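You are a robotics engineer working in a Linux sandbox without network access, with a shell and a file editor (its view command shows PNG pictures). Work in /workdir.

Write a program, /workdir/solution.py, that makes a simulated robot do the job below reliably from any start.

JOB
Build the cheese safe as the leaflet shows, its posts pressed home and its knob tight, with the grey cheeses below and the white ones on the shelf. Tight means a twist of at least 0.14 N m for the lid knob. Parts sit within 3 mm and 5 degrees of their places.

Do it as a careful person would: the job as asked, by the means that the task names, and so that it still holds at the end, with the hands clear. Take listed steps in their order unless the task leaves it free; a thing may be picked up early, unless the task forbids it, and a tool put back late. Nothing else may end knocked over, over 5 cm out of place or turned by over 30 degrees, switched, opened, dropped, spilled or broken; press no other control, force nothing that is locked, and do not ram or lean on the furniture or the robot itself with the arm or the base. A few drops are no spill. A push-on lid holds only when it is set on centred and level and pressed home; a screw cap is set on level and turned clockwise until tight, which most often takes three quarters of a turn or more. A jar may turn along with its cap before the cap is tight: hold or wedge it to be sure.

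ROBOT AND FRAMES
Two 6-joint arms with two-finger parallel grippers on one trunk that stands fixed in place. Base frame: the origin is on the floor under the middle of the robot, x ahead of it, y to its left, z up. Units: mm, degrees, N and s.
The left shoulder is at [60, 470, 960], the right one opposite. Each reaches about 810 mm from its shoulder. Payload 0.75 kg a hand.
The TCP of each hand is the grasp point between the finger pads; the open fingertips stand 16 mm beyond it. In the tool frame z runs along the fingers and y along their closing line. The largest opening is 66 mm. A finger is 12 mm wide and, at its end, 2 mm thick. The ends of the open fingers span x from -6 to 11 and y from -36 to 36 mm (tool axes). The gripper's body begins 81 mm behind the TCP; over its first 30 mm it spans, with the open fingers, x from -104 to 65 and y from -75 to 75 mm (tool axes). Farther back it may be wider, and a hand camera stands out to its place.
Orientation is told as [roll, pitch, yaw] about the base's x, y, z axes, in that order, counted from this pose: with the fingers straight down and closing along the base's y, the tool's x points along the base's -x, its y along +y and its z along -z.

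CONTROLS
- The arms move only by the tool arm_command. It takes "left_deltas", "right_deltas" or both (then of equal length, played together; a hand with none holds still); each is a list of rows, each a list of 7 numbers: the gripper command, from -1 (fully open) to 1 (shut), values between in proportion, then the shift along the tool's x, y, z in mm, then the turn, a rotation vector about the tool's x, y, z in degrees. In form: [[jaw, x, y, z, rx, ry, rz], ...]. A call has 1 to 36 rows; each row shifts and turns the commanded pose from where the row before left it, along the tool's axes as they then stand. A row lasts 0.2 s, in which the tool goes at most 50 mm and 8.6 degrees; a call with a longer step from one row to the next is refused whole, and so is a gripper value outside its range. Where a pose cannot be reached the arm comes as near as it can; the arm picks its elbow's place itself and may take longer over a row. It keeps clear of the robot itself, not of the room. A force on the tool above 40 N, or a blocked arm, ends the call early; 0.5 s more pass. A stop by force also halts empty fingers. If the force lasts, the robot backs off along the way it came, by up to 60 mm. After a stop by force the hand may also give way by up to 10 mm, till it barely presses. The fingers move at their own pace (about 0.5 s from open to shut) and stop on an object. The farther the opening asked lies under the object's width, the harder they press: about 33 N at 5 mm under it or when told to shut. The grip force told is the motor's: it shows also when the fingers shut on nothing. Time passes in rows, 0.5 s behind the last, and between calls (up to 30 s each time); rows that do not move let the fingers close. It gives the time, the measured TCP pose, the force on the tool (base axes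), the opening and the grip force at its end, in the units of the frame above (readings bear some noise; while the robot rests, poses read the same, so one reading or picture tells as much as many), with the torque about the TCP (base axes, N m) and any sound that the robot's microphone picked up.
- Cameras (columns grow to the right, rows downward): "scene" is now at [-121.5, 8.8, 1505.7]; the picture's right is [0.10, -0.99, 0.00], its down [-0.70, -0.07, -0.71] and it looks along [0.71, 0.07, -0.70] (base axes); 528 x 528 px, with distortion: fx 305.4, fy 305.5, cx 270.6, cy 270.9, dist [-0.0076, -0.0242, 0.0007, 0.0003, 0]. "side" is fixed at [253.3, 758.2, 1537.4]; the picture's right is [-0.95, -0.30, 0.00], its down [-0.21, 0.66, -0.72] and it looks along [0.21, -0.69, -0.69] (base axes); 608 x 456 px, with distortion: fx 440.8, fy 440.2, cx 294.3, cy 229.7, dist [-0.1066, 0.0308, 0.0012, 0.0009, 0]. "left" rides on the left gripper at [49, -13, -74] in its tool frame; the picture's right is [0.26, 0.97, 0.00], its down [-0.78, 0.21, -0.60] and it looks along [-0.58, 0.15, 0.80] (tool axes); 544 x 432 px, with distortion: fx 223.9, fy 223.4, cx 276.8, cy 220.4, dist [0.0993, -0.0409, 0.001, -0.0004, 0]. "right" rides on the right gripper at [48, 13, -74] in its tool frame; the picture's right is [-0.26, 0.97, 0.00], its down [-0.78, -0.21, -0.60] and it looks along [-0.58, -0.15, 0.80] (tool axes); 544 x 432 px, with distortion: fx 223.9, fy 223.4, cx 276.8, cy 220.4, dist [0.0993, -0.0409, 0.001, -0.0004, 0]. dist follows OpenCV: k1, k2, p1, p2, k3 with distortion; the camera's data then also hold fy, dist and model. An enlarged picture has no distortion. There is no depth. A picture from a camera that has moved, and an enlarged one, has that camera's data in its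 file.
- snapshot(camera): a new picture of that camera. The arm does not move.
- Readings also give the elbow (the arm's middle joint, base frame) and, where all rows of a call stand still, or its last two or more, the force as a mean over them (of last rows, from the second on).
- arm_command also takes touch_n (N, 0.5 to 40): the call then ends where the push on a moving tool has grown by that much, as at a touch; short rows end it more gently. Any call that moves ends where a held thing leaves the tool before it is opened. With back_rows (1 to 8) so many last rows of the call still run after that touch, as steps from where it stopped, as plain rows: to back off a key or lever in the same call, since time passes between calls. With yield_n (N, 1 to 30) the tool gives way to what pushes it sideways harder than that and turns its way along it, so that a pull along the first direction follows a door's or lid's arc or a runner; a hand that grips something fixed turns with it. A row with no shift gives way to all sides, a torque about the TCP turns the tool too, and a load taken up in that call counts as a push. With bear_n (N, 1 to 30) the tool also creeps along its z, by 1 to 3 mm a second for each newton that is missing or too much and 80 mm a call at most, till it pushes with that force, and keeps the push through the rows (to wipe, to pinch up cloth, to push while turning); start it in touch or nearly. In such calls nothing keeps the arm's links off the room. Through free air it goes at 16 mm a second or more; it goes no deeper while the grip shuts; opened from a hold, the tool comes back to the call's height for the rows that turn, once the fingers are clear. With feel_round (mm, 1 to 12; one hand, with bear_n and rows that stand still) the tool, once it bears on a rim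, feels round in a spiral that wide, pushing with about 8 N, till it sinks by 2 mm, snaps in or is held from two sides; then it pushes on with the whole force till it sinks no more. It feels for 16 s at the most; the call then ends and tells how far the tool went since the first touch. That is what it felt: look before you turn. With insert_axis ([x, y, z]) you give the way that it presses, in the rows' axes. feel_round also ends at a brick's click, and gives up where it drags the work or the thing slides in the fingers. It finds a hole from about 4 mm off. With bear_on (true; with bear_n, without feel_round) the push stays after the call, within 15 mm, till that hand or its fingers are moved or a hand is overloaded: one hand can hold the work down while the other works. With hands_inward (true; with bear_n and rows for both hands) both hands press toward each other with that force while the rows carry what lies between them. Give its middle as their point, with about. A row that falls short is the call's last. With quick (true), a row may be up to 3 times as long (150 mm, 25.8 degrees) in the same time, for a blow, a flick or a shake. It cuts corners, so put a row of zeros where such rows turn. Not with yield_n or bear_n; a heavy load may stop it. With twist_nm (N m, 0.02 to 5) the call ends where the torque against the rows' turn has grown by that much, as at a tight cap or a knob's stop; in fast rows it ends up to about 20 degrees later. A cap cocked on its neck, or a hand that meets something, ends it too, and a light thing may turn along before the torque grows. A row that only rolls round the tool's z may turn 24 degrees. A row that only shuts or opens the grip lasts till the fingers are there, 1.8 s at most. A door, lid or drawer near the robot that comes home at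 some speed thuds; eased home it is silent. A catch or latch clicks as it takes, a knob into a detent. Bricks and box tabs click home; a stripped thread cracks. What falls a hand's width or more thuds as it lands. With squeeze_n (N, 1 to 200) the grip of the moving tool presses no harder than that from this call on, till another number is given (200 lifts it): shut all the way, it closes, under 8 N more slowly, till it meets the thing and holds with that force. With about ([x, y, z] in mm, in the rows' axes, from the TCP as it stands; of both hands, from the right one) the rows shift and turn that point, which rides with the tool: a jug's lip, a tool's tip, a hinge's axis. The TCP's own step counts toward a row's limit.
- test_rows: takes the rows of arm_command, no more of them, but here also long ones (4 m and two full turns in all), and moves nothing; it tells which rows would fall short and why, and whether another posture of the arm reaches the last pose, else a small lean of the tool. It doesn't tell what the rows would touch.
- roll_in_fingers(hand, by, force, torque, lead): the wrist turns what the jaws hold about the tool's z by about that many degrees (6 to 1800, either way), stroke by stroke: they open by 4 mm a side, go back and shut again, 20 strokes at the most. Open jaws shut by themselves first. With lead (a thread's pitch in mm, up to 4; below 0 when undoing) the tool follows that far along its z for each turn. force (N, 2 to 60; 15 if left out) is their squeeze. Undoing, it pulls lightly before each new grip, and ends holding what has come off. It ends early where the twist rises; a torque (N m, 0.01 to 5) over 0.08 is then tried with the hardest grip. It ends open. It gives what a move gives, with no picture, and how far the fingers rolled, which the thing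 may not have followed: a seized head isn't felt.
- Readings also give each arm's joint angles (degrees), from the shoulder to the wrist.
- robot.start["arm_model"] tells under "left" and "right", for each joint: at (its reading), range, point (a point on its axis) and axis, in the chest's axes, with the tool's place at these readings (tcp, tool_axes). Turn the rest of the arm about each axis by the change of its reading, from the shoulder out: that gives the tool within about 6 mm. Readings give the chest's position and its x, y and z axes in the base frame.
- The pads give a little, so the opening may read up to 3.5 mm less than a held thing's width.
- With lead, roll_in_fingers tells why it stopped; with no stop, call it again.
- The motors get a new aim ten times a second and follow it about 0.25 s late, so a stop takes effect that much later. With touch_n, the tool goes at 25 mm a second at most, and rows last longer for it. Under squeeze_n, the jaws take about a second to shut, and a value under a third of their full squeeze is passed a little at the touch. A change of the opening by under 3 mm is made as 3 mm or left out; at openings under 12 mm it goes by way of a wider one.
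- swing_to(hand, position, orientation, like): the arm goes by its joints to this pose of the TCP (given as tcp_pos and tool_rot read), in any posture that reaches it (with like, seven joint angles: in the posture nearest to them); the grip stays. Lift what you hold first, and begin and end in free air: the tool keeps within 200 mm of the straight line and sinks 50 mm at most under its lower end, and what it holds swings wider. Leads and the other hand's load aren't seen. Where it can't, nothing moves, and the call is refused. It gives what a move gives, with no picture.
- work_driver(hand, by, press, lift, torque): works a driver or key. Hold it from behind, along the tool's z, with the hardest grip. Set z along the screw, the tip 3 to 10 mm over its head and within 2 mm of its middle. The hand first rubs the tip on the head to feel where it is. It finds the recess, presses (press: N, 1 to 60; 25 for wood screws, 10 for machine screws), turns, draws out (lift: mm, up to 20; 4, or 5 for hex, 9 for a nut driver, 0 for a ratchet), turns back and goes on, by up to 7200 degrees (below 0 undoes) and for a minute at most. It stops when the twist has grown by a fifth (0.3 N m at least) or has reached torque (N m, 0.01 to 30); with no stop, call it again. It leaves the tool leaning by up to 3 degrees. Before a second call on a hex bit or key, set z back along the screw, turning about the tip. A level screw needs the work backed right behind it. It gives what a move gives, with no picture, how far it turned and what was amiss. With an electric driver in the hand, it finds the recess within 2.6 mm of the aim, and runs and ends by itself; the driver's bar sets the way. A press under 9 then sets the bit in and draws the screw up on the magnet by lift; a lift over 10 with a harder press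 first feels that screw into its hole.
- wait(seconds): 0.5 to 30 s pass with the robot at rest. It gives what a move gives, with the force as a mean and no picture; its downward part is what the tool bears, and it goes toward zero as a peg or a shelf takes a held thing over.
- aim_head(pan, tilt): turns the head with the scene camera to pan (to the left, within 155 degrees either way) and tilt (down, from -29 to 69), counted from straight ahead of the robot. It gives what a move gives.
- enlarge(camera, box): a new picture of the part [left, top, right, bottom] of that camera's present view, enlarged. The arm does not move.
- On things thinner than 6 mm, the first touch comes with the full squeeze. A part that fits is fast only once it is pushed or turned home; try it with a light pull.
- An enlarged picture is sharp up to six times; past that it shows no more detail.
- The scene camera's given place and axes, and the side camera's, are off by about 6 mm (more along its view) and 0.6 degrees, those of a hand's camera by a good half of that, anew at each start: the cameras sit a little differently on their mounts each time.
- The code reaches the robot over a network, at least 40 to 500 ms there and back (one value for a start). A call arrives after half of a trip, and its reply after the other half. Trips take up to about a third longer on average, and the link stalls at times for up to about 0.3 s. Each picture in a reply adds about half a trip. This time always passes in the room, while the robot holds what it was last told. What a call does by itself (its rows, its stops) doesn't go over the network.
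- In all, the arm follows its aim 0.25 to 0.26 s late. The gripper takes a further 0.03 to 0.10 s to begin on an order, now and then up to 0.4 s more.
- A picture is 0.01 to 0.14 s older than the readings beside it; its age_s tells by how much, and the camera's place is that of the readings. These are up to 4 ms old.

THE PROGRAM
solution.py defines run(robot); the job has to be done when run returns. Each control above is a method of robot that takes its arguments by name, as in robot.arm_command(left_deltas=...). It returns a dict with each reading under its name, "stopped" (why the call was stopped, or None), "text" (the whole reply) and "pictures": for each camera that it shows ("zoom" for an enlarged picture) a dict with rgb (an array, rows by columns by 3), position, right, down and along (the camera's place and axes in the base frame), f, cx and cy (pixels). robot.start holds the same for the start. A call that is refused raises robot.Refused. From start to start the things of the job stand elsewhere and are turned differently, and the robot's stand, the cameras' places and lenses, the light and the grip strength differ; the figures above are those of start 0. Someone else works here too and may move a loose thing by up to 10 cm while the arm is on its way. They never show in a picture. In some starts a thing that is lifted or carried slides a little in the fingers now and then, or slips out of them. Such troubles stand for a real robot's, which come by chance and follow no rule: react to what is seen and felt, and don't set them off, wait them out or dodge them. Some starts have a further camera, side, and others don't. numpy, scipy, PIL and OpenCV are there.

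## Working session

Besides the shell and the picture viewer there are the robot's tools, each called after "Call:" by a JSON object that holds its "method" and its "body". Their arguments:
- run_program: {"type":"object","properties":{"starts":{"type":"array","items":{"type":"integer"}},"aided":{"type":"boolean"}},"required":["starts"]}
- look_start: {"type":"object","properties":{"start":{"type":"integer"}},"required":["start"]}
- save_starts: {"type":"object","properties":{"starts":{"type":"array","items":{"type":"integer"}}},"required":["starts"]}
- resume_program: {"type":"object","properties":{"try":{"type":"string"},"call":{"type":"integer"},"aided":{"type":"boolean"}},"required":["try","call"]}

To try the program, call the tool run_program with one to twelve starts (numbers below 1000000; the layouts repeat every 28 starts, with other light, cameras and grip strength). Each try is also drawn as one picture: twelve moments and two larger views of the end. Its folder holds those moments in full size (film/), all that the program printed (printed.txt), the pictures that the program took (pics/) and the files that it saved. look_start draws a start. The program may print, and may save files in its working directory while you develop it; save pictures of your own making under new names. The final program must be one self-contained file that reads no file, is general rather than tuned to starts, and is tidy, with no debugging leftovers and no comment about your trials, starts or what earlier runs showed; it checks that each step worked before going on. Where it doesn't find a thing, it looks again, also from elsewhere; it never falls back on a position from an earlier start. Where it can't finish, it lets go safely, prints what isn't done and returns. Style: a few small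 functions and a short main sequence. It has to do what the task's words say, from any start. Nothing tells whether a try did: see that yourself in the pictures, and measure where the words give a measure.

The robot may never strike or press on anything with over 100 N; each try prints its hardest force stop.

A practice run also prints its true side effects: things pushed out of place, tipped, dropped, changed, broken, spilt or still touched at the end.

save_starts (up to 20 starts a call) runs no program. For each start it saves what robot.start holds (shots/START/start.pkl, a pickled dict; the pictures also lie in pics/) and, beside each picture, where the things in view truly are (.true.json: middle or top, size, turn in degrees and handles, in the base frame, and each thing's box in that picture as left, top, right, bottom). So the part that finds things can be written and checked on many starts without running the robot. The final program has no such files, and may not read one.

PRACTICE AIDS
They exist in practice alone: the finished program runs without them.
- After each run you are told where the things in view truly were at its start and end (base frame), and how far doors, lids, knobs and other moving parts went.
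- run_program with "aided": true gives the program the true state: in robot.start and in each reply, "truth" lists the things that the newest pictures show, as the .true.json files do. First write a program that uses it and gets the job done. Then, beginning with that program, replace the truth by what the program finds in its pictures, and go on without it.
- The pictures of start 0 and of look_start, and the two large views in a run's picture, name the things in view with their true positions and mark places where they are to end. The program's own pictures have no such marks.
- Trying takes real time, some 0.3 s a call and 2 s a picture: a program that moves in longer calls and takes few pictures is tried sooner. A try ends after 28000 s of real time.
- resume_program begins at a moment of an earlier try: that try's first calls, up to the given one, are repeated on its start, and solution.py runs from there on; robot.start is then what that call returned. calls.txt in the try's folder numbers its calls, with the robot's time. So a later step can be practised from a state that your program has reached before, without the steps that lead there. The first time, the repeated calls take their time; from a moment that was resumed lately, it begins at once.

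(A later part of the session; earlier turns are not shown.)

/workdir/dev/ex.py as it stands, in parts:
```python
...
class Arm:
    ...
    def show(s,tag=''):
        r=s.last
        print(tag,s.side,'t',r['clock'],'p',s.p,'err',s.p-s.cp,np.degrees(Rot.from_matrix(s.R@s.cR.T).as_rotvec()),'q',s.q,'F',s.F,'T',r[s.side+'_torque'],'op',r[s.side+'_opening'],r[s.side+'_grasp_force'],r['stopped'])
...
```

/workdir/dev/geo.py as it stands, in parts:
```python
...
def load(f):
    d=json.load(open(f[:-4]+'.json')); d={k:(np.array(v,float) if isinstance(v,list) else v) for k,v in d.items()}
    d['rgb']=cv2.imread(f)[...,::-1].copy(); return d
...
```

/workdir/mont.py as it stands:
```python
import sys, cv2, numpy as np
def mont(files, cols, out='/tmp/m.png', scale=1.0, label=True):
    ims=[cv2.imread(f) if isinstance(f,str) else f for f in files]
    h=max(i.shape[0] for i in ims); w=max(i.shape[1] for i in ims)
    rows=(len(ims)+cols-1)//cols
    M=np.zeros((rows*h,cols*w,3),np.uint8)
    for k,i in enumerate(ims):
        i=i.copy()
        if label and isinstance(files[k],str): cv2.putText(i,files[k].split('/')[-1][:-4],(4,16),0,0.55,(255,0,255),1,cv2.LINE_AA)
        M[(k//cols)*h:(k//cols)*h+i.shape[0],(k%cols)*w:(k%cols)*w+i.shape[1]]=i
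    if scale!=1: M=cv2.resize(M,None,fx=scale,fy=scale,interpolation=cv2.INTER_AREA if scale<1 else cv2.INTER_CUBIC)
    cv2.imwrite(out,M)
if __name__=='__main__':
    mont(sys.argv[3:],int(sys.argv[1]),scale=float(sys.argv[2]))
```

View /tmp/m.png

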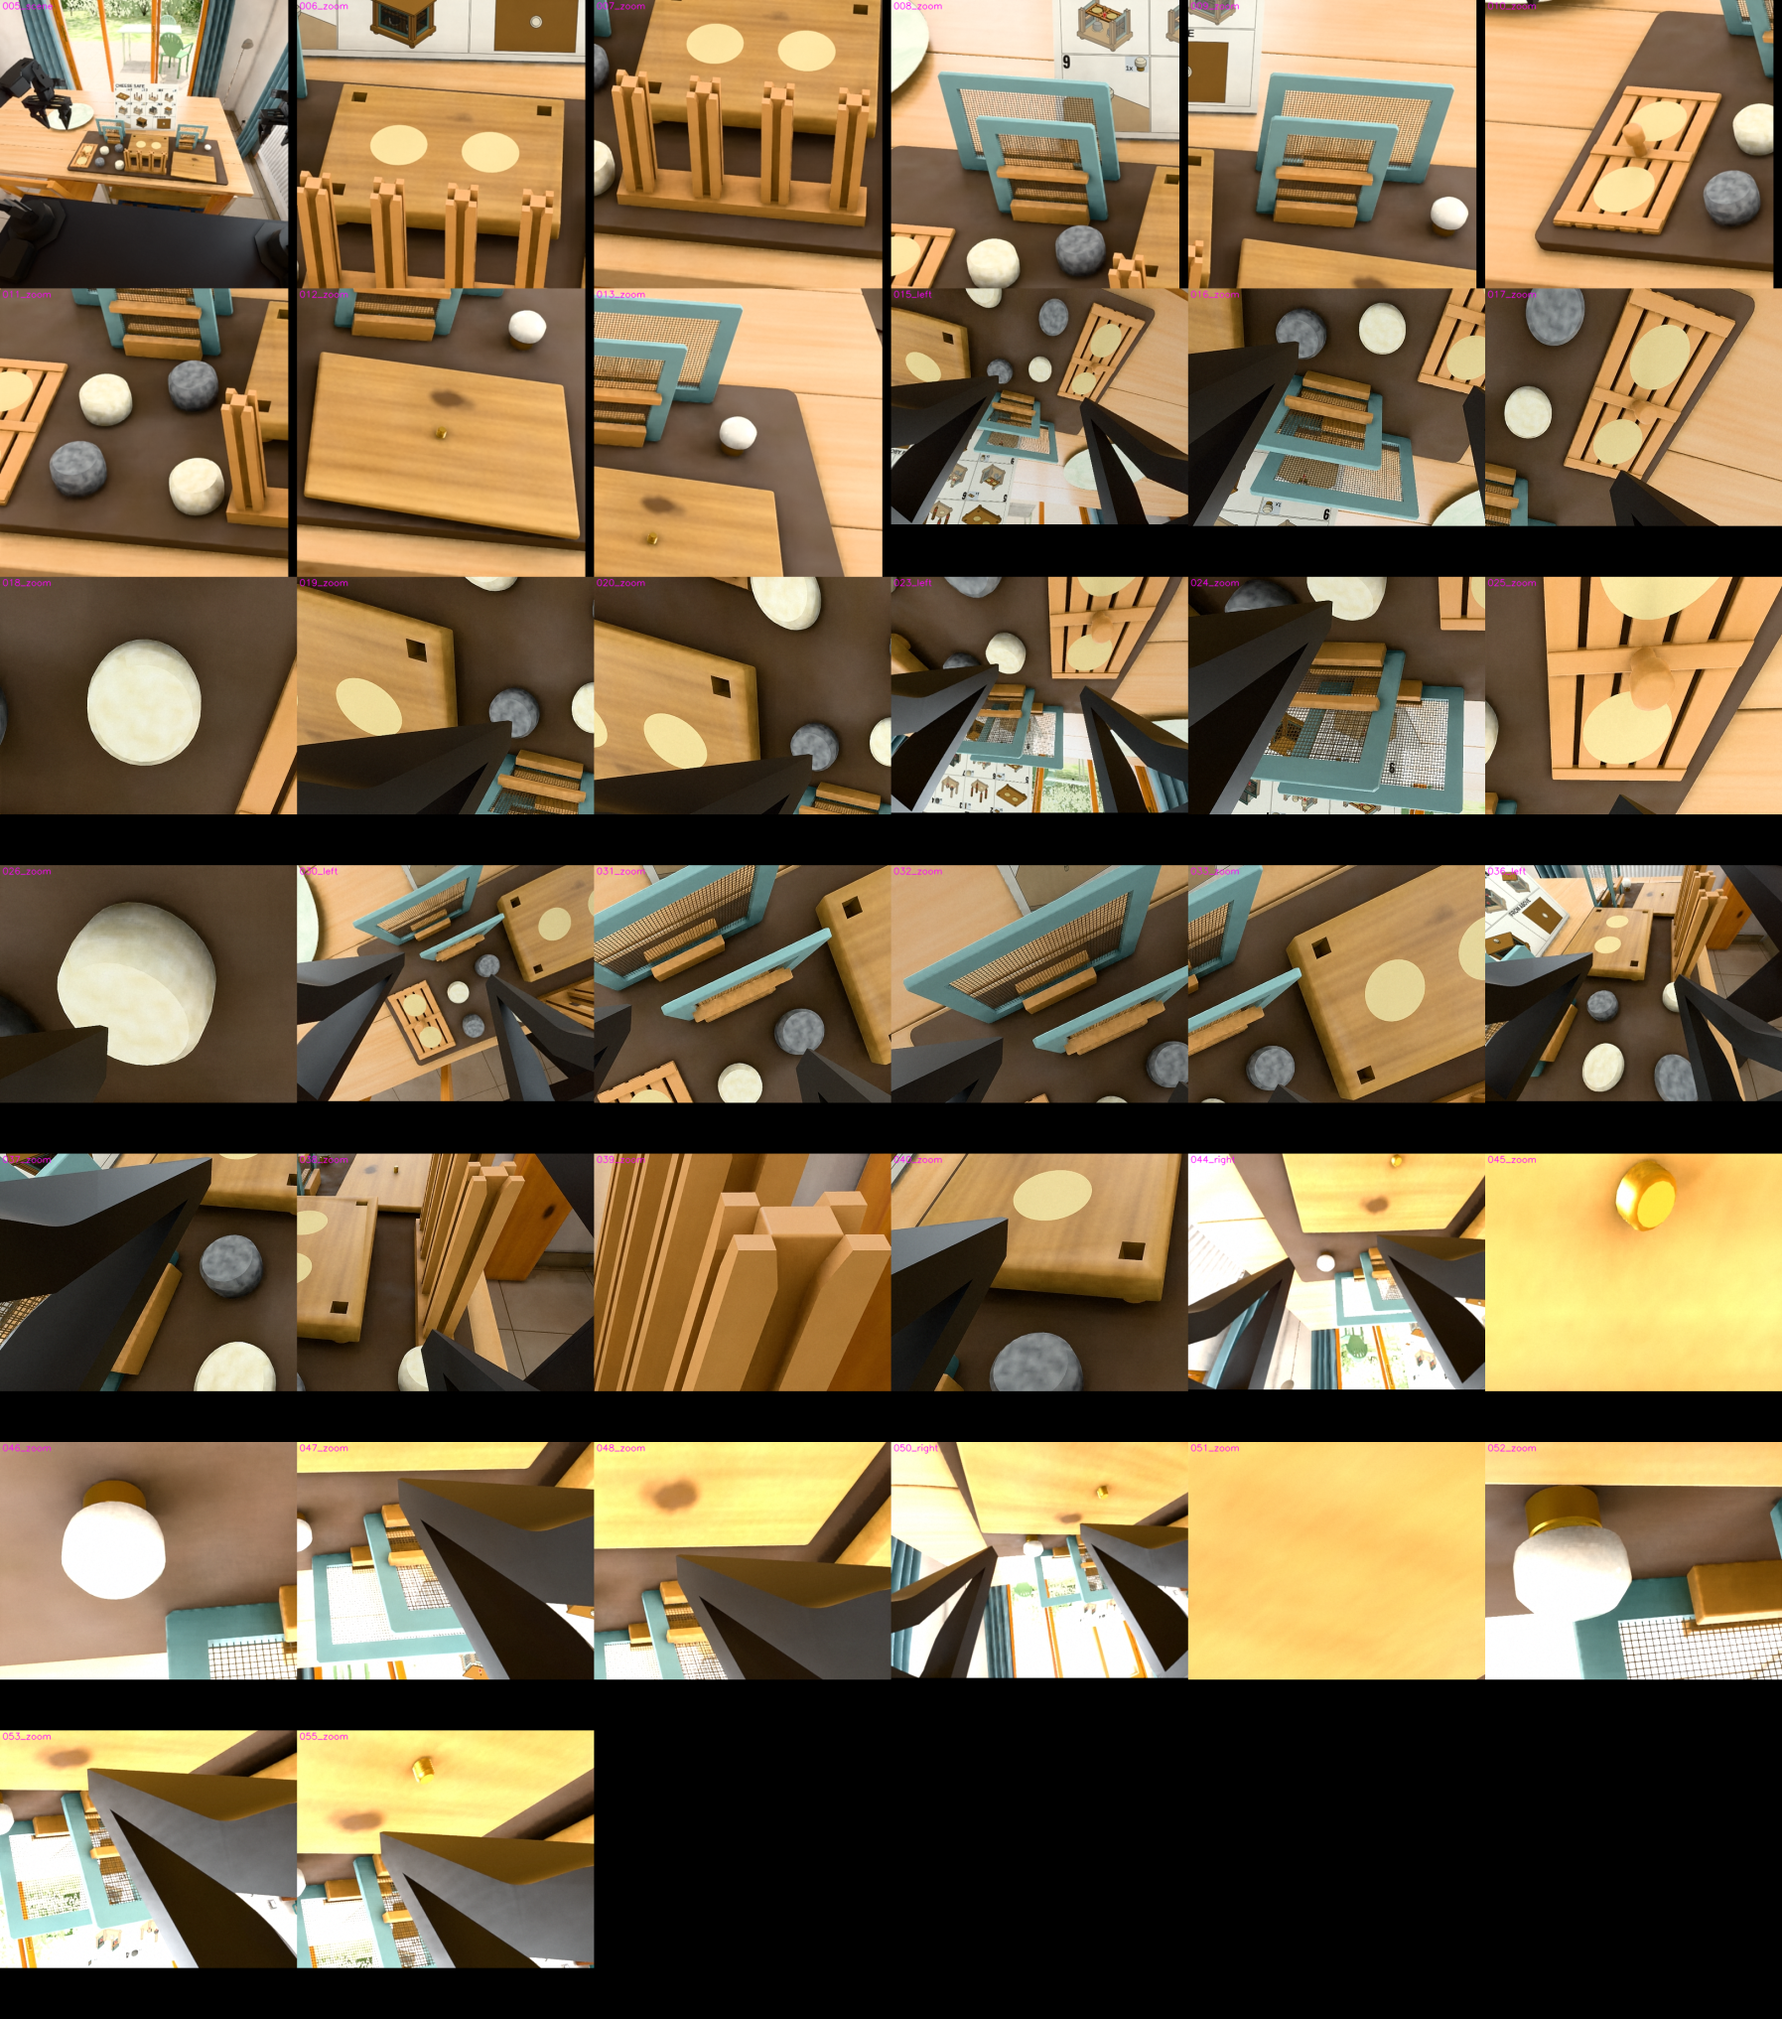

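```bash
cd /workdir; mkdir -p src; cat > src/10_geometry.py <<'E'
# ---------------------------------------------------------------- geometry

def unit(v):
    return v / np.maximum(np.linalg.norm(v, axis=-1, keepdims=True), 1e-9)


def pose(at=(0, 0, 0), turn=(0, 0, 0)):
    """A 4 x 4 pose from a place and a rotation matrix or a rotation vector in degrees."""
    T = np.eye(4)
    T[:3, :3] = turn if np.ndim(turn) == 2 else cv2.Rodrigues(np.radians(turn))[0]
    T[:3, 3] = at
    return T


def spin(yaw, at=(0, 0, 0)):
    return pose(at, (0, 0, yaw))


def inverse(T):
    return pose(-T[:3, :3].T @ T[:3, 3], T[:3, :3].T)


def step_of(T):
    """The shift and the rotation vector (degrees) of a pose."""
    return np.r_[T[:3, 3], Rotation.from_matrix(T[:3, :3]).as_rotvec(degrees=True)]


def carry(T, points):
    return np.asarray(points, float) @ T[:3, :3].T + T[:3, 3]


def yaw_of(T):
    return np.degrees(np.arctan2(T[1, 0], T[0, 0]))


def lean_of(T):
    return np.degrees(np.arccos(np.clip(T[2, 2], -1, 1)))


def wrap(angle, period=360):
    return (angle + period / 2) % period - period / 2


def box(xs, ys, zs):
    return np.array(list(product(xs, ys, zs)), float)


def ring(radius, z, x=0, y=0, count=48):
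    a = np.linspace(0, 2 * np.pi, count, endpoint=False)
    return np.c_[x + radius * np.cos(a), y + radius * np.sin(a), np.full(count, float(z))]


def lathe(*profile):
    return np.vstack([ring(radius, z) for radius, z in profile])


def rounded(xs, ys, zs, radius):
    ball = unit(box(*[(-1, -.4, 0, .4, 1)] * 3))
    ball = ball[np.abs(box(*[(-1, -.4, 0, .4, 1)] * 3)).max(1) == 1]
    core = box(*[(lo + radius, hi - radius) for lo, hi in (xs, ys, zs)])
    return (core[:, None] + radius * ball).reshape(-1, 3)


def strew(a, b, gap):
    """Points along the segments a-b, with the segments' directions."""
    count = np.ceil(np.linalg.norm(b - a, axis=1) / gap).astype(int)
    which = np.repeat(np.arange(len(a)), count)
    share = (np.arange(len(which)) - np.repeat(np.cumsum(count) - count, count) + .5) / count[which]
    return a[which] + share[:, None] * (b - a)[which], unit(b - a)[which], which


class Block:
    """A convex piece of a thing."""

    def __init__(self, points):
        self.hull = ConvexHull(points)
        self.points = points[self.hull.vertices]
        self.planes = np.unique(self.hull.equations.round(4), axis=0)
        if len(self.planes) > 40:
            normals = unit(box(*[(-1, 0, 1)] * 3))
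            normals = np.vstack([normals[normals.any(1)], ring(1, 0, count=24)])
            self.planes = np.c_[normals, -(self.points @ normals.T).max(0)]
        self.middle = (self.points.min(0) + self.points.max(0)) / 2
        self.radius = np.linalg.norm(self.points - self.middle, axis=1).max()

    def gap(self, points):
        return (points @ self.planes[:, :3].T + self.planes[:, 3]).max(-1)

    def hides(self, eye, points):
        """Which points the block hides from the eye."""
        rays = points - eye
        near = np.linalg.norm(np.cross(unit(rays), self.middle - eye), axis=1) < self.radius
        rate = rays[near] @ self.planes[:, :3].T
        cut = -(self.planes[:, :3] @ eye + self.planes[:, 3] + .15) / np.where(rate == 0, 1e-9, rate)
        enter = np.where(rate < 0, cut, 0).max(1, initial=0)
        near[near] = enter < np.where(rate >= 0, cut, 1).min(1, initial=1)
        return near

    def creases(self):
        """Points on the sharp edges, their directions and the normals of the two faces."""
        hull = self.hull
        face, corner = np.nonzero(hull.neighbors > np.arange(len(hull.neighbors))[:, None])
        one, two = hull.equations[face, :3], hull.equations[hull.neighbors[face, corner], :3]
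        sharp = (one * two).sum(1) < .85
        ends = [hull.points[hull.simplices[face, (corner + k) % 3]][sharp] for k in (1, 2)]
        points, ways, which = strew(*ends, .7)
        return points, ways, one[sharp][which], two[sharp][which]


class Shape:
    """Sharp blocks show their edges, soft ones their outline, plain ones only hide things."""

    def __init__(self, sharp=(), soft=(), plain=(), drawn=()):
        sharp, self.soft, plain = ([Block(b) for b in kind] for kind in (sharp, soft, plain))
        self.blocks = sharp + self.soft + plain
        lines = [strew(loop, np.roll(loop, -1, 0), .7)[:2] for loop in drawn]
        for block in sharp:
            points, ways, one, two = block.creases()
            shut = [self.gap(points + .3 * side) < 0 for side in (one - two, two - one, one + two)]
            real = (shut[0] == shut[1]) & ~shut[2]
            lines.append((points[real], ways[real]))
        self.edges = [np.vstack([line[k] for line in lines] + [np.zeros((0, 3))]) for k in (0, 1)]

    def gap(self, points):
        return np.min([block.gap(points) for block in self.blocks], axis=0)

    def lines(self, eye):
        """The points and directions of all lines that an eye there might see."""
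        found = [self.edges]
        for block in self.soft:
            rays, ahead = block.points - eye, unit(block.middle - eye)
            if (rays @ ahead).min() > 1:
                flat = (rays / (rays @ ahead)[:, None]) @ np.linalg.svd(ahead[None])[2][1:].T
                loop = block.points[ConvexHull(flat).vertices]
                found.append(strew(loop, np.roll(loop, -1, 0), .7)[:2])
        return [np.vstack([line[k] for line in found]) for k in (0, 1)]


class Body:
    """A thing or a frame whose pose counts from its parent's."""

    def __init__(self, name, shape=None, local=None, parent=None):
        self.name, self.shape, self.parent = name, shape, parent
        self.local = np.eye(4) if local is None else local

    @property
    def pose(self):
        return self.local if self.parent is None else self.parent.pose @ self.local

    @property
    def at(self):
        return self.pose[:3, 3]

    def put(self, T):
        self.local = T if self.parent is None else inverse(self.parent.pose) @ T

    def attach(self, parent):
        T, self.parent = self.pose, parent
        self.put(T)

    def rides_on(self, other):
        return self is other or self.parent is not None and self.parent.rides_on(other)

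E
cat > src/00_head.py <<'E'
"""Builds the cheese safe: posts, grey cheeses, end panels, shelf, white cheeses, long panels, lid, knob."""
from itertools import product

import cv2
import numpy as np
from scipy.spatial import ConvexHull
from scipy.spatial.transform import Rotation


E
cat > src/30_vision.py <<'E'
# ---------------------------------------------------------------- fitting shapes to pictures

BINS = 12


class View:
    """A picture without distortion, taken by a camera (a Body), and the edges in it."""

    def __init__(self, picture, camera):
        self.camera, self.rgb = camera, picture['rgb']
        self.f, self.centre = picture['f'], np.array([picture['cx'], picture['cy']])
        self.size = np.array(self.rgb.shape[1::-1])
        smooth = cv2.GaussianBlur(self.rgb.astype(np.float32), (0, 0), 1.1)
        self.gx, self.gy = (cv2.Sobel(smooth, -1, *d, scale=1 / 8) for d in ((1, 0), (0, 1)))
        self.faint = max(1.2, 2.5 * np.percentile(np.linalg.norm(self.gx, axis=2), 45))
        self.maps = {}

    def project(self, points):
        p = carry(inverse(self.camera.pose), points)
        return self.centre + self.f * p[:, :2] / np.maximum(p[:, 2:], 1e-3), p

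    def rays(self, pixels):
        flat = (np.asarray(pixels, float) - self.centre) / self.f
        return np.c_[flat, np.ones(len(flat))] @ self.camera.pose[:3, :3].T

    def flow(self, points):
        """How each point's pixel moves with the point."""
        p = self.project(points)[1]
        lens = np.zeros((len(p), 2, 3))
        lens[:, 0, 0] = lens[:, 1, 1] = 1
        lens[:, :, 2] = -p[:, :2] / p[:, 2:]
        return self.f / p[:, 2, None, None] * lens @ self.camera.pose[:3, :3].T

    def nearness(self, reach):
        """For each edge direction, how much nearer than usual each pixel is to such an edge."""
        if 0 not in self.maps:
            xx, xy, yy = ((a * b).sum(2) for a, b in ((self.gx, self.gx), (self.gx, self.gy), (self.gy, self.gy)))
            angle, power = np.arctan2(2 * xy, xx - yy) / 2, np.sqrt(xx + yy)
            gx, gy = (np.int16(40 * power * way(angle)) for way in (np.cos, np.sin))
            edge = cv2.Canny(gx, gy, 40 * self.faint, 70 * self.faint, L2gradient=True) > 0
            along = [np.abs(wrap(angle * BINS / np.pi - k, BINS)) < 1 for k in range(BINS)]
            self.maps[0] = [cv2.distanceTransform(np.uint8(~(edge & a)), cv2.DIST_L2, 3) for a in along]
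        if reach not in self.maps:
            near = [np.exp(-np.minimum(d / reach, 9) ** 2 / 2) for d in self.maps[0]]
            near = np.array([n - .8 * cv2.blur(n, (int(8 * reach + 9),) * 2) for n in near])
            self.maps[reach] = np.pad(near, ((0, 0), (1, 1), (1, 1)))
        return self.maps[reach]

    def crossings(self, pixels, normals, reach):
        """The offsets and strengths of the edges that lie along each pixel's normal."""
        along = np.c_[-normals[:, 1], normals[:, 0]]
        offsets = np.arange(-reach - 1, reach + 2)
        across = aside = 0
        for side in (-2, 0, 2):
            at = np.float32((pixels + side * along)[:, None] + offsets[:, None] * normals[:, None])
            gx, gy = (cv2.remap(g, at, None, cv2.INTER_LINEAR) for g in (self.gx, self.gy))
            across = across + (gx * normals[:, 0, None, None] + gy * normals[:, 1, None, None]) / 3
            aside = aside + np.abs(gx * along[:, 0, None, None] + gy * along[:, 1, None, None]) / 3
        across, aside = np.linalg.norm(across, axis=2), np.linalg.norm(aside, axis=2)
        a, b, c = across[:, :-2], across[:, 1:-1], across[:, 2:]
        clear = (b - 2 * aside[:, 1:-1]) / self.faint
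        strength = np.where((b > a) & (b >= c), np.clip(clear, 0, 5) / 5, 0)
        return offsets[1:-1] + np.clip((a - c) / np.minimum(2 * (a + c - 2 * b), -1e-6), -1, 1), strength


def hidden(eye, points, bodies):
    out = np.zeros(len(points), bool)
    for body in bodies:
        back = inverse(body.pose)
        own_eye, own = carry(back, eye), carry(back, points)
        for block in body.shape.blocks:
            out |= block.hides(own_eye, own)
    return out


class Marks:
    """The points on a body's lines that a view should show."""

    def __init__(self, view, body, bodies, gap=7, most=220):
        self.view, self.body = view, body
        own, ways = body.shape.lines(carry(inverse(body.pose), view.camera.at))
        pixels, p = view.project(carry(body.pose, own))
        keep = np.nonzero((p[:, 2] > 15) & ((pixels > 6) & (pixels < view.size - 7)).all(1))[0]
        cells = np.c_[pixels[keep] // gap, np.abs(ways[keep]).argmax(1), own[keep] // 5]
        keep = keep[np.sort(np.unique(cells[:, :3], axis=0, return_index=True)[1])]
        keep = keep[np.linspace(0, len(keep) - 1, min(len(keep), 3 * most)).astype(int)]
        keep = keep[~hidden(view.camera.at, carry(body.pose, own[keep]), bodies)]
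        keep = keep[np.linspace(0, len(keep) - 1, min(len(keep), most)).astype(int)]
        self.own, self.ways = own[keep], ways[keep]

    def linear(self, free):
        """Pixels, edge normals, and the pixels' rates with the free bodies' shifts and turns."""
        points = carry(self.body.pose, self.own)
        flow = self.view.flow(points)
        way = unit(np.einsum('nij,nj->ni', flow, self.ways @ self.body.pose[:3, :3].T))
        rates = np.zeros((len(points), 2, 6 * len(free)))
        for k, body in enumerate(free):
            sign = int(self.body.rides_on(body)) - int(self.view.camera.rides_on(body))
            if sign:
                axes = body.pose[:3, :3]
                turns = np.cross(axes.T, (points - body.at)[:, None]).transpose(0, 2, 1)
                rates[:, :, 6 * k:6 * k + 6] = sign * np.concatenate([flow @ axes, flow @ np.radians(turns)], 2)
        return self.view.project(points)[0], np.c_[-way[:, 1], way[:, 0]], rates


class Fit:
    """Moves free bodies, each within its spread (mm, degrees), till the seen ones' lines lie on edges."""

    def __init__(self, views, seen, spreads, bodies):
        self.views, self.seen, self.bodies, self.free = views, seen, bodies, list(spreads)
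        self.start = [body.local for body in self.free]
        self.prior = block_diag(*[np.diag(np.square(s)) if np.ndim(s) == 1 else s for s in spreads.values()])
        self.cover, self.shift = self.prior, np.zeros(len(self.prior))
        self.random = np.random.default_rng(0)
        self.mark()

    def mark(self):
        marks = [Marks(view, body, self.bodies) for view in self.views for body in self.seen]
        self.marks = [m for m in marks if len(m.own) > 3]

    def move_to(self, shift):
        self.shift = shift
        for body, start, step in zip(self.free, self.start, shift.reshape(-1, 6)):
            body.local = start @ pose(step[:3], step[3:])

    def search(self, tries=2500):
        """Finds the rough poses: a cloud of guesses is drawn together, from coarse to fine."""
        if not self.marks:
            return self
        linear = [[part[::1 + len(m.own) // 70] for part in m.linear(self.free)] for m in self.marks]
        root, weight = np.linalg.cholesky(self.prior), np.linalg.inv(self.prior)
        cloud = self.random.normal(size=(tries, len(root))) @ root.T
        cloud[0] = self.shift
        wide = np.percentile(np.concatenate([np.linalg.norm(rates @ root, axis=(1, 2)) for *_, rates in linear]), 75)
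        for k, reach in enumerate([r for r in (12, 8, 5) if r < wide / 2.5] + [3, 3, 2, 2]):
            score = -np.einsum('ni,ij,nj->n', cloud, weight, cloud) / 6
            for m, (pixels, normals, rates) in zip(self.marks, linear):
                at = np.float32(rates) @ np.float32(cloud - self.shift).T + np.float32(pixels[:, :, None] + 1.5)
                u, v = (np.clip(at[:, i], 0, m.view.size[i] + 1).astype(np.int32) for i in (0, 1))
                way = np.round(np.arctan2(normals[:, 1], normals[:, 0]) * BINS / np.pi).astype(int) % BINS
                score += m.view.nearness(reach)[way[:, None], v, u].sum(0)
            best = cloud[np.argsort(-score)[:tries // 60]]
            rates = np.concatenate([rates for *_, rates in linear])
            sharp = np.einsum('nij,nik->jk', rates, rates) / len(rates) / (.6 * reach) ** 2
            jitter = np.linalg.cholesky(np.linalg.inv(sharp + weight * (2 + k)))
            cloud = best[self.random.integers(len(best), size=tries)]
            cloud += self.random.normal(size=cloud.shape) @ jitter.T * self.random.uniform(.3, 1.5, (tries, 1))
            cloud[:len(best)] = best
        self.move_to(best[0])
        self.mark()
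        return self

    def polish(self, reaches=(5, 3, 2, 1.3)):
        """Settles the poses on the edges, and notes how well each body's lines are met."""
        weight, self.met = np.linalg.inv(self.prior), {}
        for reach in reaches if self.marks else ():
            found, span = [], int(2.5 * reach) + 2
            for m in self.marks:
                pixels, normals, rates = m.linear(self.free)
                found.append((np.einsum('ni,nij->nj', normals, rates), *m.view.crossings(pixels, normals, span)))
            rates, offsets, strength = (np.vstack(part) for part in zip(*found))
            step = np.zeros(len(weight))
            for _ in range(6):
                miss = offsets - (rates @ step)[:, None]
                likely = strength * np.exp(-(miss / reach) ** 2 / 2)
                share = likely / (.08 + likely.sum(1, keepdims=True))
                firm = rates.T @ (rates * share.sum(1)[:, None]) / 4 + weight
                step += np.linalg.solve(firm, rates.T @ (share * miss).sum(1) / 4 - weight @ (self.shift + step))
            self.cover = np.linalg.inv(firm)
            self.move_to(self.shift + step)
            hits = np.split(likely.max(1) > .12, np.cumsum([len(m.own) for m in self.marks])[:-1])
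            self.met = dict(zip(self.marks, hits))
        return self

    def count(self, body=None, view=None):
        """How many marks of a body or a view there are, and what share of them lies on an edge."""
        hits = [h for m, h in self.met.items() if body in (None, m.body) and view in (None, m.view)]
        total = sum(map(len, hits))
        return total, sum(h.sum() for h in hits) / max(total, 1)

    def spread(self, body):
        k = 6 * self.free.index(body)
        return self.cover[k:k + 6, k:k + 6]

    def undo(self):
        self.move_to(0 * self.shift)

E
sed -i 's/^from scipy.spatial import ConvexHull/from scipy.linalg import block_diag\nfrom scipy.spatial import ConvexHull/' src/00_head.py
cat > dev/vis.py <<'E'
import json,glob,sys,time,pickle
for _f in sorted(glob.glob('/workdir/src/*.py')):
    exec(compile(open(_f).read(),_f,'exec'))
np.set_printoptions(precision=2,suppress=True,linewidth=200)
sys.path.insert(0,'/workdir')
from mont import mont
def loadpic(f):
    d=json.load(open(f[:-4]+'.json')); d={k:(np.array(v,float) if isinstance(v,list) else v) for k,v in d.items()}
    d['rgb']=cv2.imread(f)[...,::-1].copy(); return undist(d)
def undist(d):
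    d=dict(d)
    if 'dist' in d:
        K=np.array([[d['f'],0,d['cx']],[0,d['fy'],d['cy']],[0,0,1]]); K2=K.copy();K2[1,1]=d['f']
        d['rgb']=cv2.undistort(d['rgb'],K,np.array(d['dist'],float),None,K2)
    return d
def campose(d):
    R=np.c_[d['right'],d['down'],d['along']]; u,_,v=np.linalg.svd(R)
    return pose(d['position'],u@v)
def draw(view,bodies,allb=None,s=2,fit=None):
    im=cv2.resize(view.rgb[...,::-1].copy(),None,fx=s,fy=s,interpolation=cv2.INTER_CUBIC)
    ms=[(m,h) for m,h in fit.met.items() if m.view is view] if fit else [(Marks(view,b,allb or bodies,gap=4,most=2000),None) for b in bodies]
    for m,h in ms:
        px=view.project(carry(m.body.pose,m.own))[0]
        for i,p in enumerate(px):
            c=(255,0,0) if h is None or h[i] else (0,0,255)
            cv2.circle(im,tuple(int(x) for x in ((p+.5)*s-.5)*16),int(14*max(1,s/2)),c,-1,cv2.LINE_AA,4)
    return im
E
cat > src/20_shapes.py <<'E'
# ---------------------------------------------------------------- the kit (mm)

def square(half, x, y, z):
    return np.array([[x + i * half, y + j * half, z] for i, j in ((1, 1), (-1, 1), (-1, -1), (1, -1))])


def base_shape(hx=65, hy=95, hole=7.5, disc=30, dy=45, r=3, thick=26):
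    holes = [square(hole, x, y, 0) for x in (-hx, hx) for y in (-hy, hy)]
    return Shape(soft=[rounded((-85, 85), (-115, 115), (-thick, 0), r)], drawn=holes + [ring(disc, 0, y=y) for y in (-dy, dy)])


def post_shape(w=12, slot=4, mouth=6, taper=8, core=6, ctop=126, top=128, ten=7):
    horn = np.vstack([box((slot, w), (slot, w), (0, top - taper)), box((mouth, w), (mouth, w), (top,))])
    horns = [carry(spin(yaw), horn) for yaw in (0, 90, 180, 270)]
    return Shape(sharp=horns + [box((-core, core), (-core, core), (0, ctop)), box((-ten, ten), (-ten, ten), (-18, 0))])

E
cat > /tmp/t.py <<'E'
exec(open('/workdir/dev/vis.py').read())
P='/workdir/runs/006_start0/pics/'
base=Body('base',base_shape(),pose((560,80,826)))
ps=post_shape()
posts=[Body('p',ps,pose((405,y,802))) for y in (170,110,50,-10)]
B=[base]+posts
ims=[]
for fs in (['006_zoom','007_zoom'],['033_zoom'],['038_zoom','039_zoom','040_zoom']):
    d=[loadpic(P+f+'.png') for f in fs]
    cam=Body('c',None,campose(d[0])); vs=[View(x,cam) for x in d]
    t=time.time()
    F=Fit(vs,B,{cam:[5,5,5]+[.6 if len(fs)==2 else 2]*3},B).search().polish()
    print(F.shift,F.count(),time.time()-t)
    ims+=[draw(v,B,s=1.5) for v in vs]
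mont(ims,2)
E
python3 /tmp/t.py
```

```text
[ -0.76  -3.21 -12.84  -0.04  -0.13  -0.25] (1837, np.float64(0.7512248230811105)) 0.8335661888122559
[ -0.08 -11.38   6.02  -2.23   0.26  -0.2 ] (184, np.float64(0.5869565217391305)) 0.2832224369049072
[-2.51 -4.92  5.39  1.01  0.64 -0.3 ] (1558, np.float64(0.8164313222079589)) 0.8502650260925293
```

View /tmp/m.png

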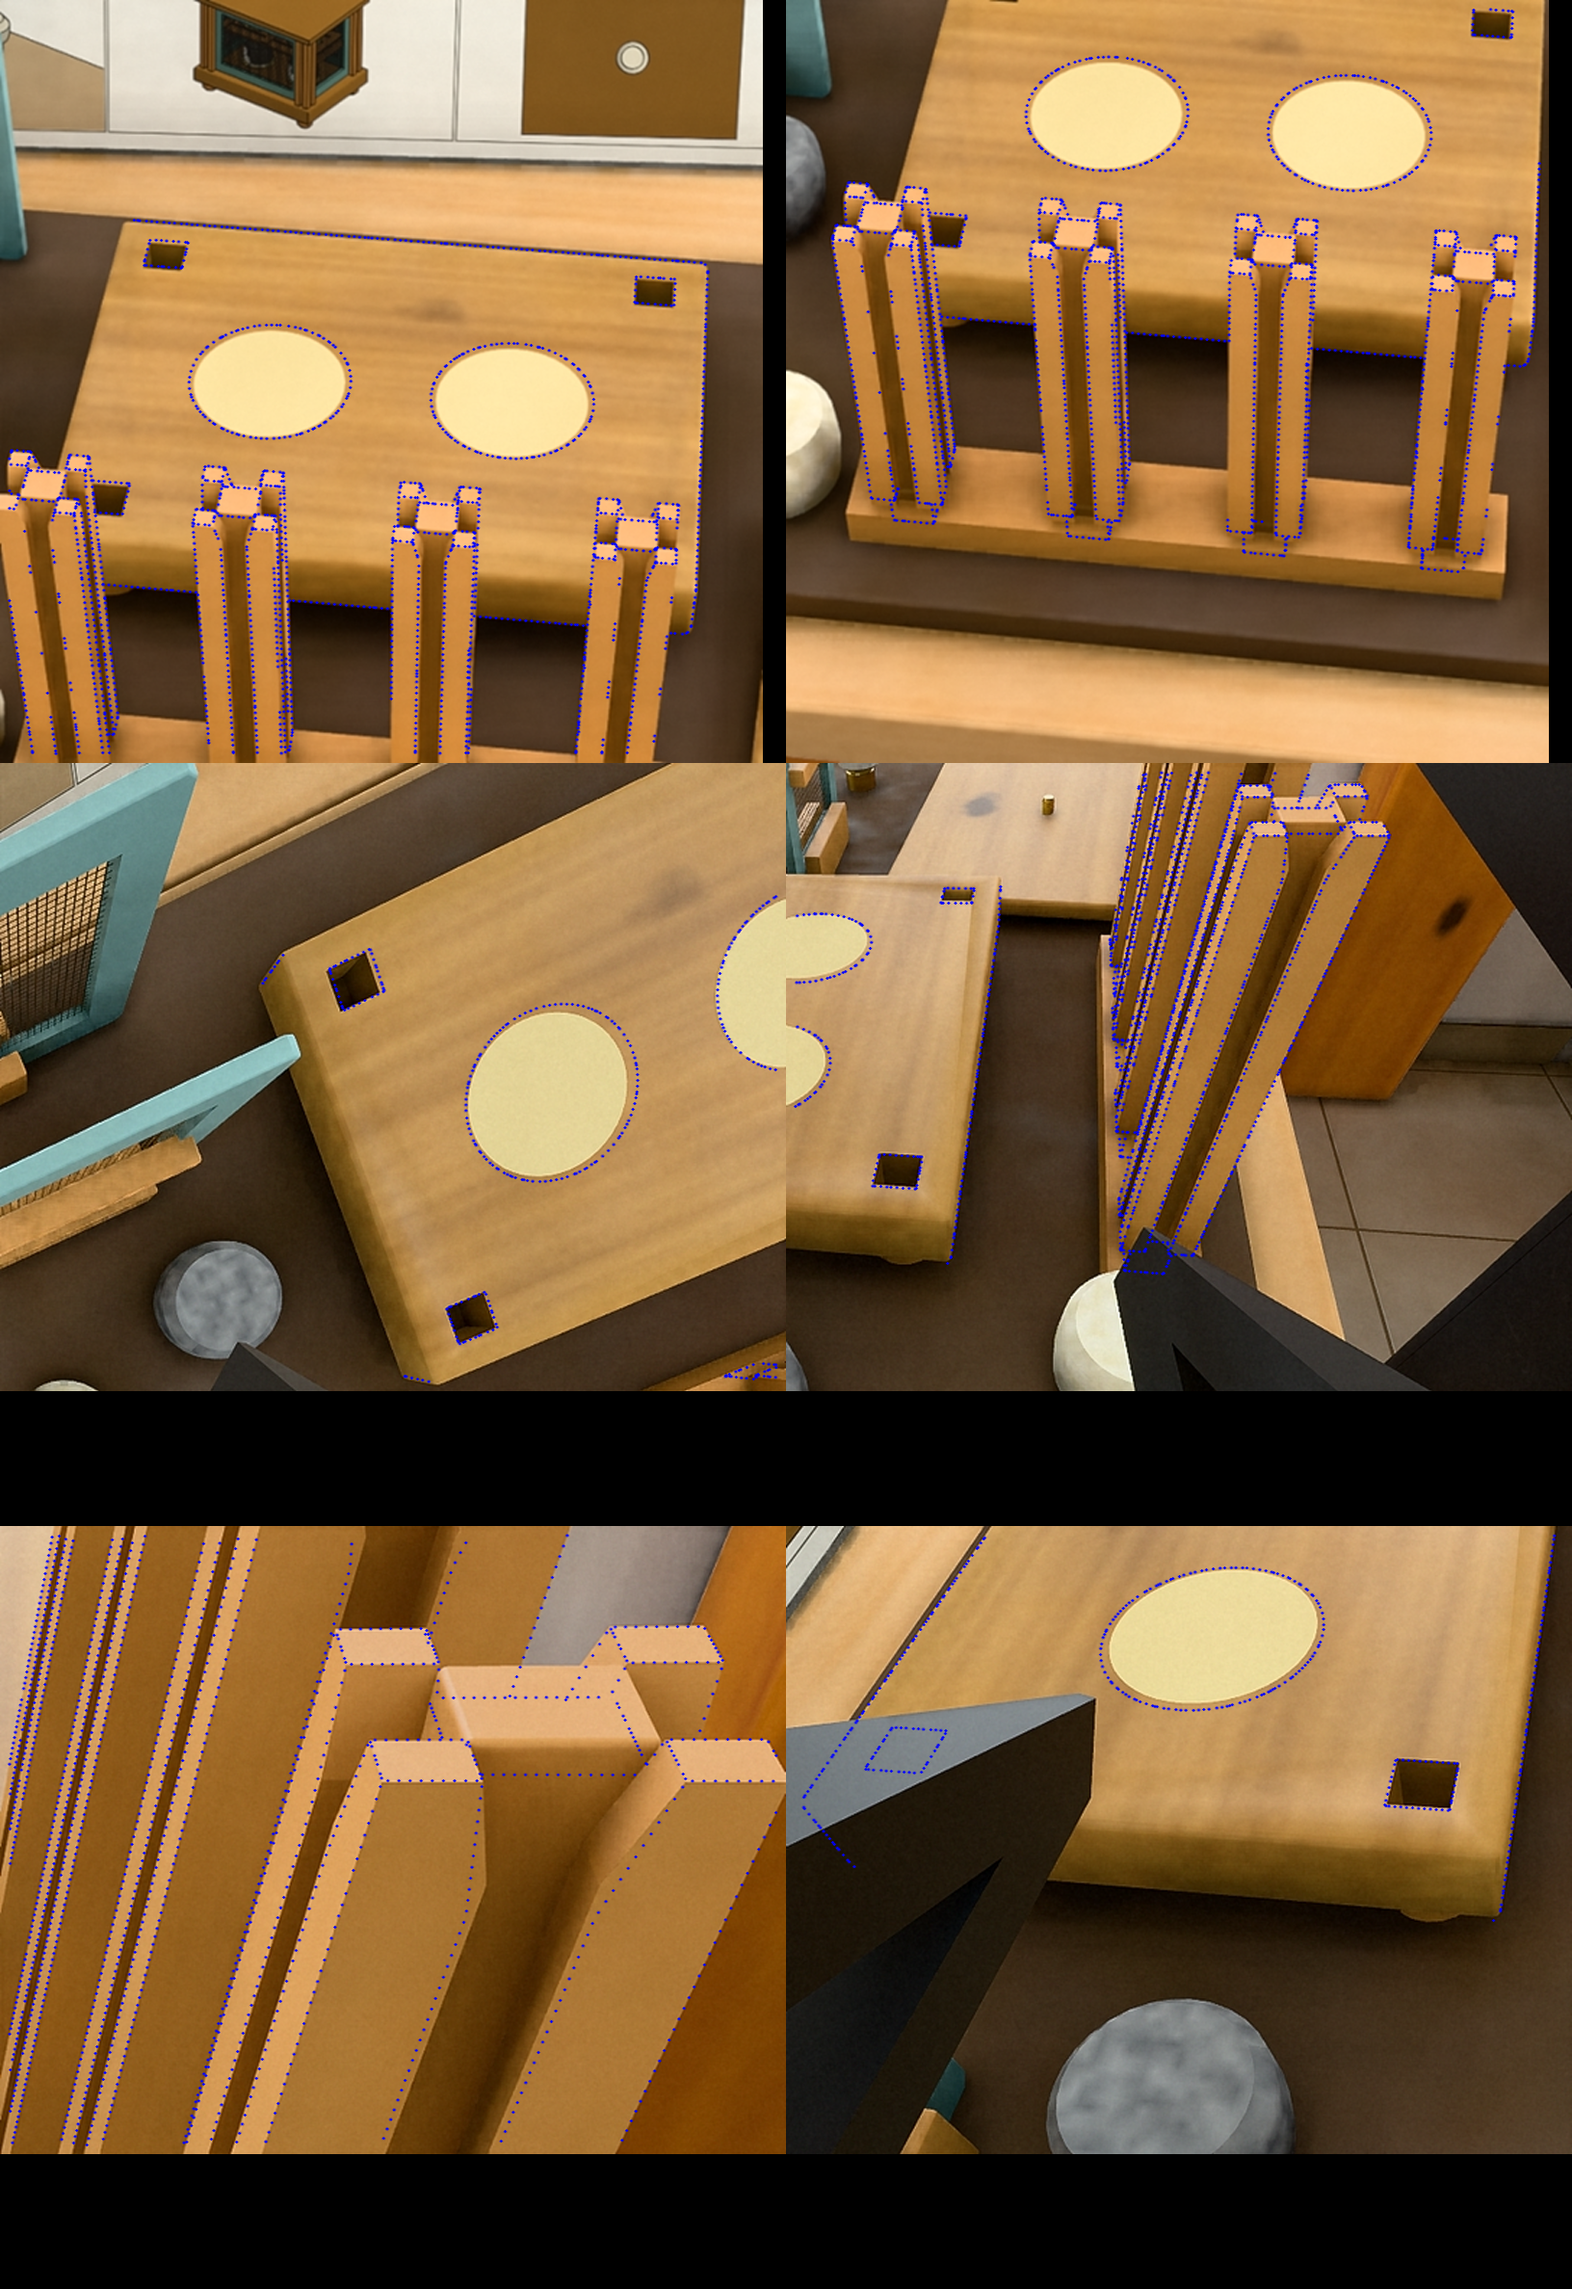

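```bash
cd /workdir; python3 - <<'E'
import re
s=open('src/10_geometry.py').read()
s=s.replace('''        if len(self.planes) > 40:
''','''        self.slack = .15
        if len(self.planes) > 40:
''')
s=s.replace('''                found.append(strew(loop, np.roll(loop, -1, 0), .7)[:2])
        return [np.vstack([line[k] for line in found]) for k in (0, 1)]''','''                points, ways, _ = strew(loop, np.roll(loop, -1, 0), .7)
                others = [b for b in self.blocks if b is not block]
                seen = ~np.any([b.hides(eye, points, -.3) for b in others] + [np.zeros(len(points))], axis=0)
                found.append((points[seen], ways[seen]))
        return [np.vstack([line[k] for line in found]) for k in (0, 1)]''')
s=s.replace('''        self.slack = .15
''','')
s=s.replace("def hides(self, eye, points):","def hides(self, eye, points, slack=.15):").replace("self.planes[:, 3] + .15)","self.planes[:, 3] + slack)")
s=s.replace('''        """The points and directions of all lines that an eye there might see."""
        found = [self.edges]
''','''        """The points and directions of the lines that an eye there sees."""
        seen = ~np.any([b.hides(eye, self.edges[0]) for b in self.blocks], axis=0)
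        found = [[part[seen] for part in self.edges]]
''')
open('src/10_geometry.py','w').write(s)
s=open('src/30_vision.py').read()
s=s.replace("carry(body.pose, own[keep]), bodies)]","carry(body.pose, own[keep]), [b for b in bodies if b is not body])]")
s=s.replace("""        cells = np.c_[pixels[keep] // gap, np.abs(ways[keep]).argmax(1), own[keep] // 5]
        keep = keep[np.sort(np.unique(cells[:, :3], axis=0, return_index=True)[1])]
""","""        keep = keep[np.sort(np.unique(pixels[keep] // gap @ [1, 1000], return_index=True)[1])]
""")
open('src/30_vision.py','w').write(s)
E
cat > src/20_shapes.py <<'E'
# ---------------------------------------------------------------- the kit (mm)

def square(half, x, y, z):
    return np.array([[x + i * half, y + j * half, z] for i, j in ((1, 1), (-1, 1), (-1, -1), (1, -1))])


def base_shape(hx=65, hy=95, hole=7.3, disc=28, dy=45, r=3, thick=26):
    holes = [square(hole, x, y, 0) for x in (-hx, hx) for y in (-hy, hy)]
    return Shape(soft=[rounded((-85, 85), (-115, 115), (-thick, 0), r)], drawn=holes + [ring(disc, 0, y=y) for y in (-dy, dy)])


def post_shape(w=12, slot=3.5, mouth=6, taper=8, core=6, ctop=127.8, top=128, ten=7):
    horn = np.vstack([box((slot, w), (slot, w), (0, top - taper)), box((mouth, w), (mouth, w), (top,))])
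    horns = [carry(spin(yaw), horn) for yaw in (0, 90, 180, 270)]
    return Shape(sharp=horns + [box((-core, core), (-core, core), (0, ctop)), box((-ten, ten), (-ten, ten), (-18, 0))])


def panel_shape(half=58, bar=16, rail=16, cut=4, ledge=0, lz=60, lt=8, ld=12, t=3):
    def slab(y0, y1, z0, z1):
        return box((-t, t), (y0, y1), (z0, z1))
    stile = np.vstack([slab(half - bar, half - cut, 0, 128), slab(half - bar, half, cut, 128 - cut)])
    bars = [stile, stile * (1, -1, 1), slab(bar - half, half - bar, 0, rail), slab(bar - half, half - bar, 128 - rail, 128)]
    mesh = box((-.3, .3), (bar - half, half - bar), (rail, 128 - rail))
    return Shape(sharp=bars + [box((-ld, -t), (-ledge, ledge), (lz - lt, lz))] * (ledge > 0), plain=[mesh])


def end_shape(half=58, bar=16, rail=16, cut=4, ledge=45, lz=60, lt=8, ld=12, t=3):
    return panel_shape(half, bar, rail, cut, ledge, lz, lt, ld, t)


def long_shape(half=88, bar=16, rail=16, cut=4, t=3):
    return panel_shape(half, bar, rail, cut, t=t)


def rack_shape(half=40, gap=4, out=14, high=20):
    return Shape(sharp=[box((side * gap, side * out), (-half, half), (0, high)) for side in (-1, 1)])


def stand_shape(hx=16, hy=110, high=17):
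    return Shape(sharp=[box((-hx, hx), (-hy, hy), (0, high))])


def shelf_shape(hl=90.5, hw=50.5, slat=8.5, pitch=21, t=5, bt=8, bw=6, bx=84, disc=28, dx=44, dz=5.3, pr=9, pz=42, pr0=6, pz1=25):
    slats = [box((-hl, hl), (y - slat, y + slat), (0, t)) for y in pitch * np.arange(-2, 3)]
    battens = [box((x - bw, x + bw), (-hw, hw), (t, bt)) for x in (-bx, 0, bx)]
    peg = lathe((pr0, bt), (pr, pz1), (pr, pz - 4), (pr - 3, pz))
    return Shape(sharp=slats + battens, soft=[peg], plain=[lathe((disc, t), (disc, dz)) + (x, 0, 0) for x in (-dx, dx)],
                 drawn=[ring(disc, dz, x=x) for x in (-dx, dx)])


def lid_shape(top=16, bottom=6, r=2, sr=4, sz=26, hx=85, hy=115):
    return Shape(soft=[rounded((-hx, hx), (-hy, hy), (bottom, top), r), lathe((sr, top), (sr, sz - 1), (sr - 1, sz))])


def cheese_shape(r0=21, r1=24.5, z1=8, r2=23, z2=3):
    return Shape(soft=[lathe((r0, 0), (r2, z2), (r1, z1), (r1, 32 - z1), (r2, 32 - z2), (r0, 32))])


def knob_shape(rb=11, zb=12, r0=11, z0=14, r1=17, z1=21, z2=29, r3=11):
    return Shape(soft=[lathe((rb, 0), (rb, zb)), lathe((r0, z0), (r1, z1), (r1, z2), (r3, 36))])

E
cat > dev/shapefit.py <<'E'
exec(open('/workdir/dev/vis.py').read())
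import inspect
def defaults(fn): return {k:p.default for k,p in inspect.signature(fn).parameters.items()}
def lik(views,bodies,allb,sig=1.2):
    tot=0;n=0
    for v in views:
        for b in bodies:
            m=Marks(v,b,allb,gap=5,most=600)
            if len(m.own)<3: continue
            px,nn,_=m.linear([])
            o,s=v.crossings(px,nn,8)
            L=(s*(np.exp(-(o/sig)**2/2)+.3*np.exp(-(o/sig/3)**2/2))).max(1)
            tot+=L.sum();n+=len(L)
    return tot/max(n,1)
def tune(fn,par,keys,views,bodies,allb,span=2,n=9):
    for k in keys:
        vals=par[k]+np.linspace(-span,span,n); sc=[]
        for x in vals:
            try:
                sh=fn(**{**par,k:x})
                for b in bodies: b.shape=sh
                sc.append(lik(views,bodies,allb))
            except Exception as e: sc.append(0)
        par[k]=round(float(vals[int(np.argmax(sc))]),2)
    sh=fn(**par)
    for b in bodies: b.shape=sh
    print(fn.__name__,par,round(max(sc),3),flush=True)
E
cat > /tmp/t.py <<'E'
exec(open('/workdir/dev/shapefit.py').read())
P='/workdir/runs/006_start0/pics/'
base=Body('base',base_shape(),pose((560,80,826)))
ps=post_shape()
posts=[Body('p',ps,pose((405,y,802))) for y in (170,110,50,-10)]
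stand=Body('st',stand_shape(),pose((405,80,784)))
ends=[Body('e',end_shape(),pose((600,y,784))) for y in (300,-140)]
longs=[Body('l',long_shape(),pose((665,y,784))) for y in (330,-170)]
eracks=[Body('er',rack_shape(),pose((600,y,784))) for y in (300,-140)]
lracks=[Body('lr',rack_shape(),pose((665,y,784))) for y in (330,-170)]
shelf=Body('s',shelf_shape(),pose((475,445,784)))
lid=Body('lid',lid_shape(),spin(-5,(454,-175,784)))
knob=Body('k',knob_shape(),pose((597,-270,784)))
ch=[Body('c',cheese_shape(),pose((x,y,784))) for x,y in ((538,254),(422,335),(414,222),(510,335))]
B=[base,stand,shelf,lid,knob]+posts+ends+longs+eracks+lracks+ch
groups=[]
for fs in ([6,7,8,9,10,11,12,13],[16,17,18,19],[24,25,26],[31,32,33],[37,38,39,40]):
    d=[loadpic(P+'%03d_zoom.png'%f) for f in fs]
    cam=Body('c',None,campose(d[0])); vs=[View(x,cam) for x in d]
    F=Fit(vs,B,{cam:[5,5,5]+[.6 if len(fs)==8 else 2]*3},B).search().polish()
    print(F.shift,F.count()); groups.append((cam,vs))
V=[v for c,vs in groups for v in vs]
mont([draw(V[k],B,s=1.2) for k in (2,4,5,6,8,12,13,15,18)],3)
E
python3 /tmp/t.py
```

```text
[ -1.71  -0.68 -13.     0.17  -0.07  -0.18] (6136, np.float64(0.8173076923076923))
[-1.04 -2.21  5.6   0.86  0.66 -0.17] (2023, np.float64(0.6940187839841819))
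[ 1.65 -2.54  6.67  1.06 -0.32 -1.  ] (1195, np.float64(0.5748953974895398))
[ -1.43 -10.52   7.74  -1.98   0.79  -0.22] (2131, np.float64(0.8076020647583294))
[-2.46 -6.04  4.61  0.59  0.57 -0.23] (2455, np.float64(0.7315682281059063))
```

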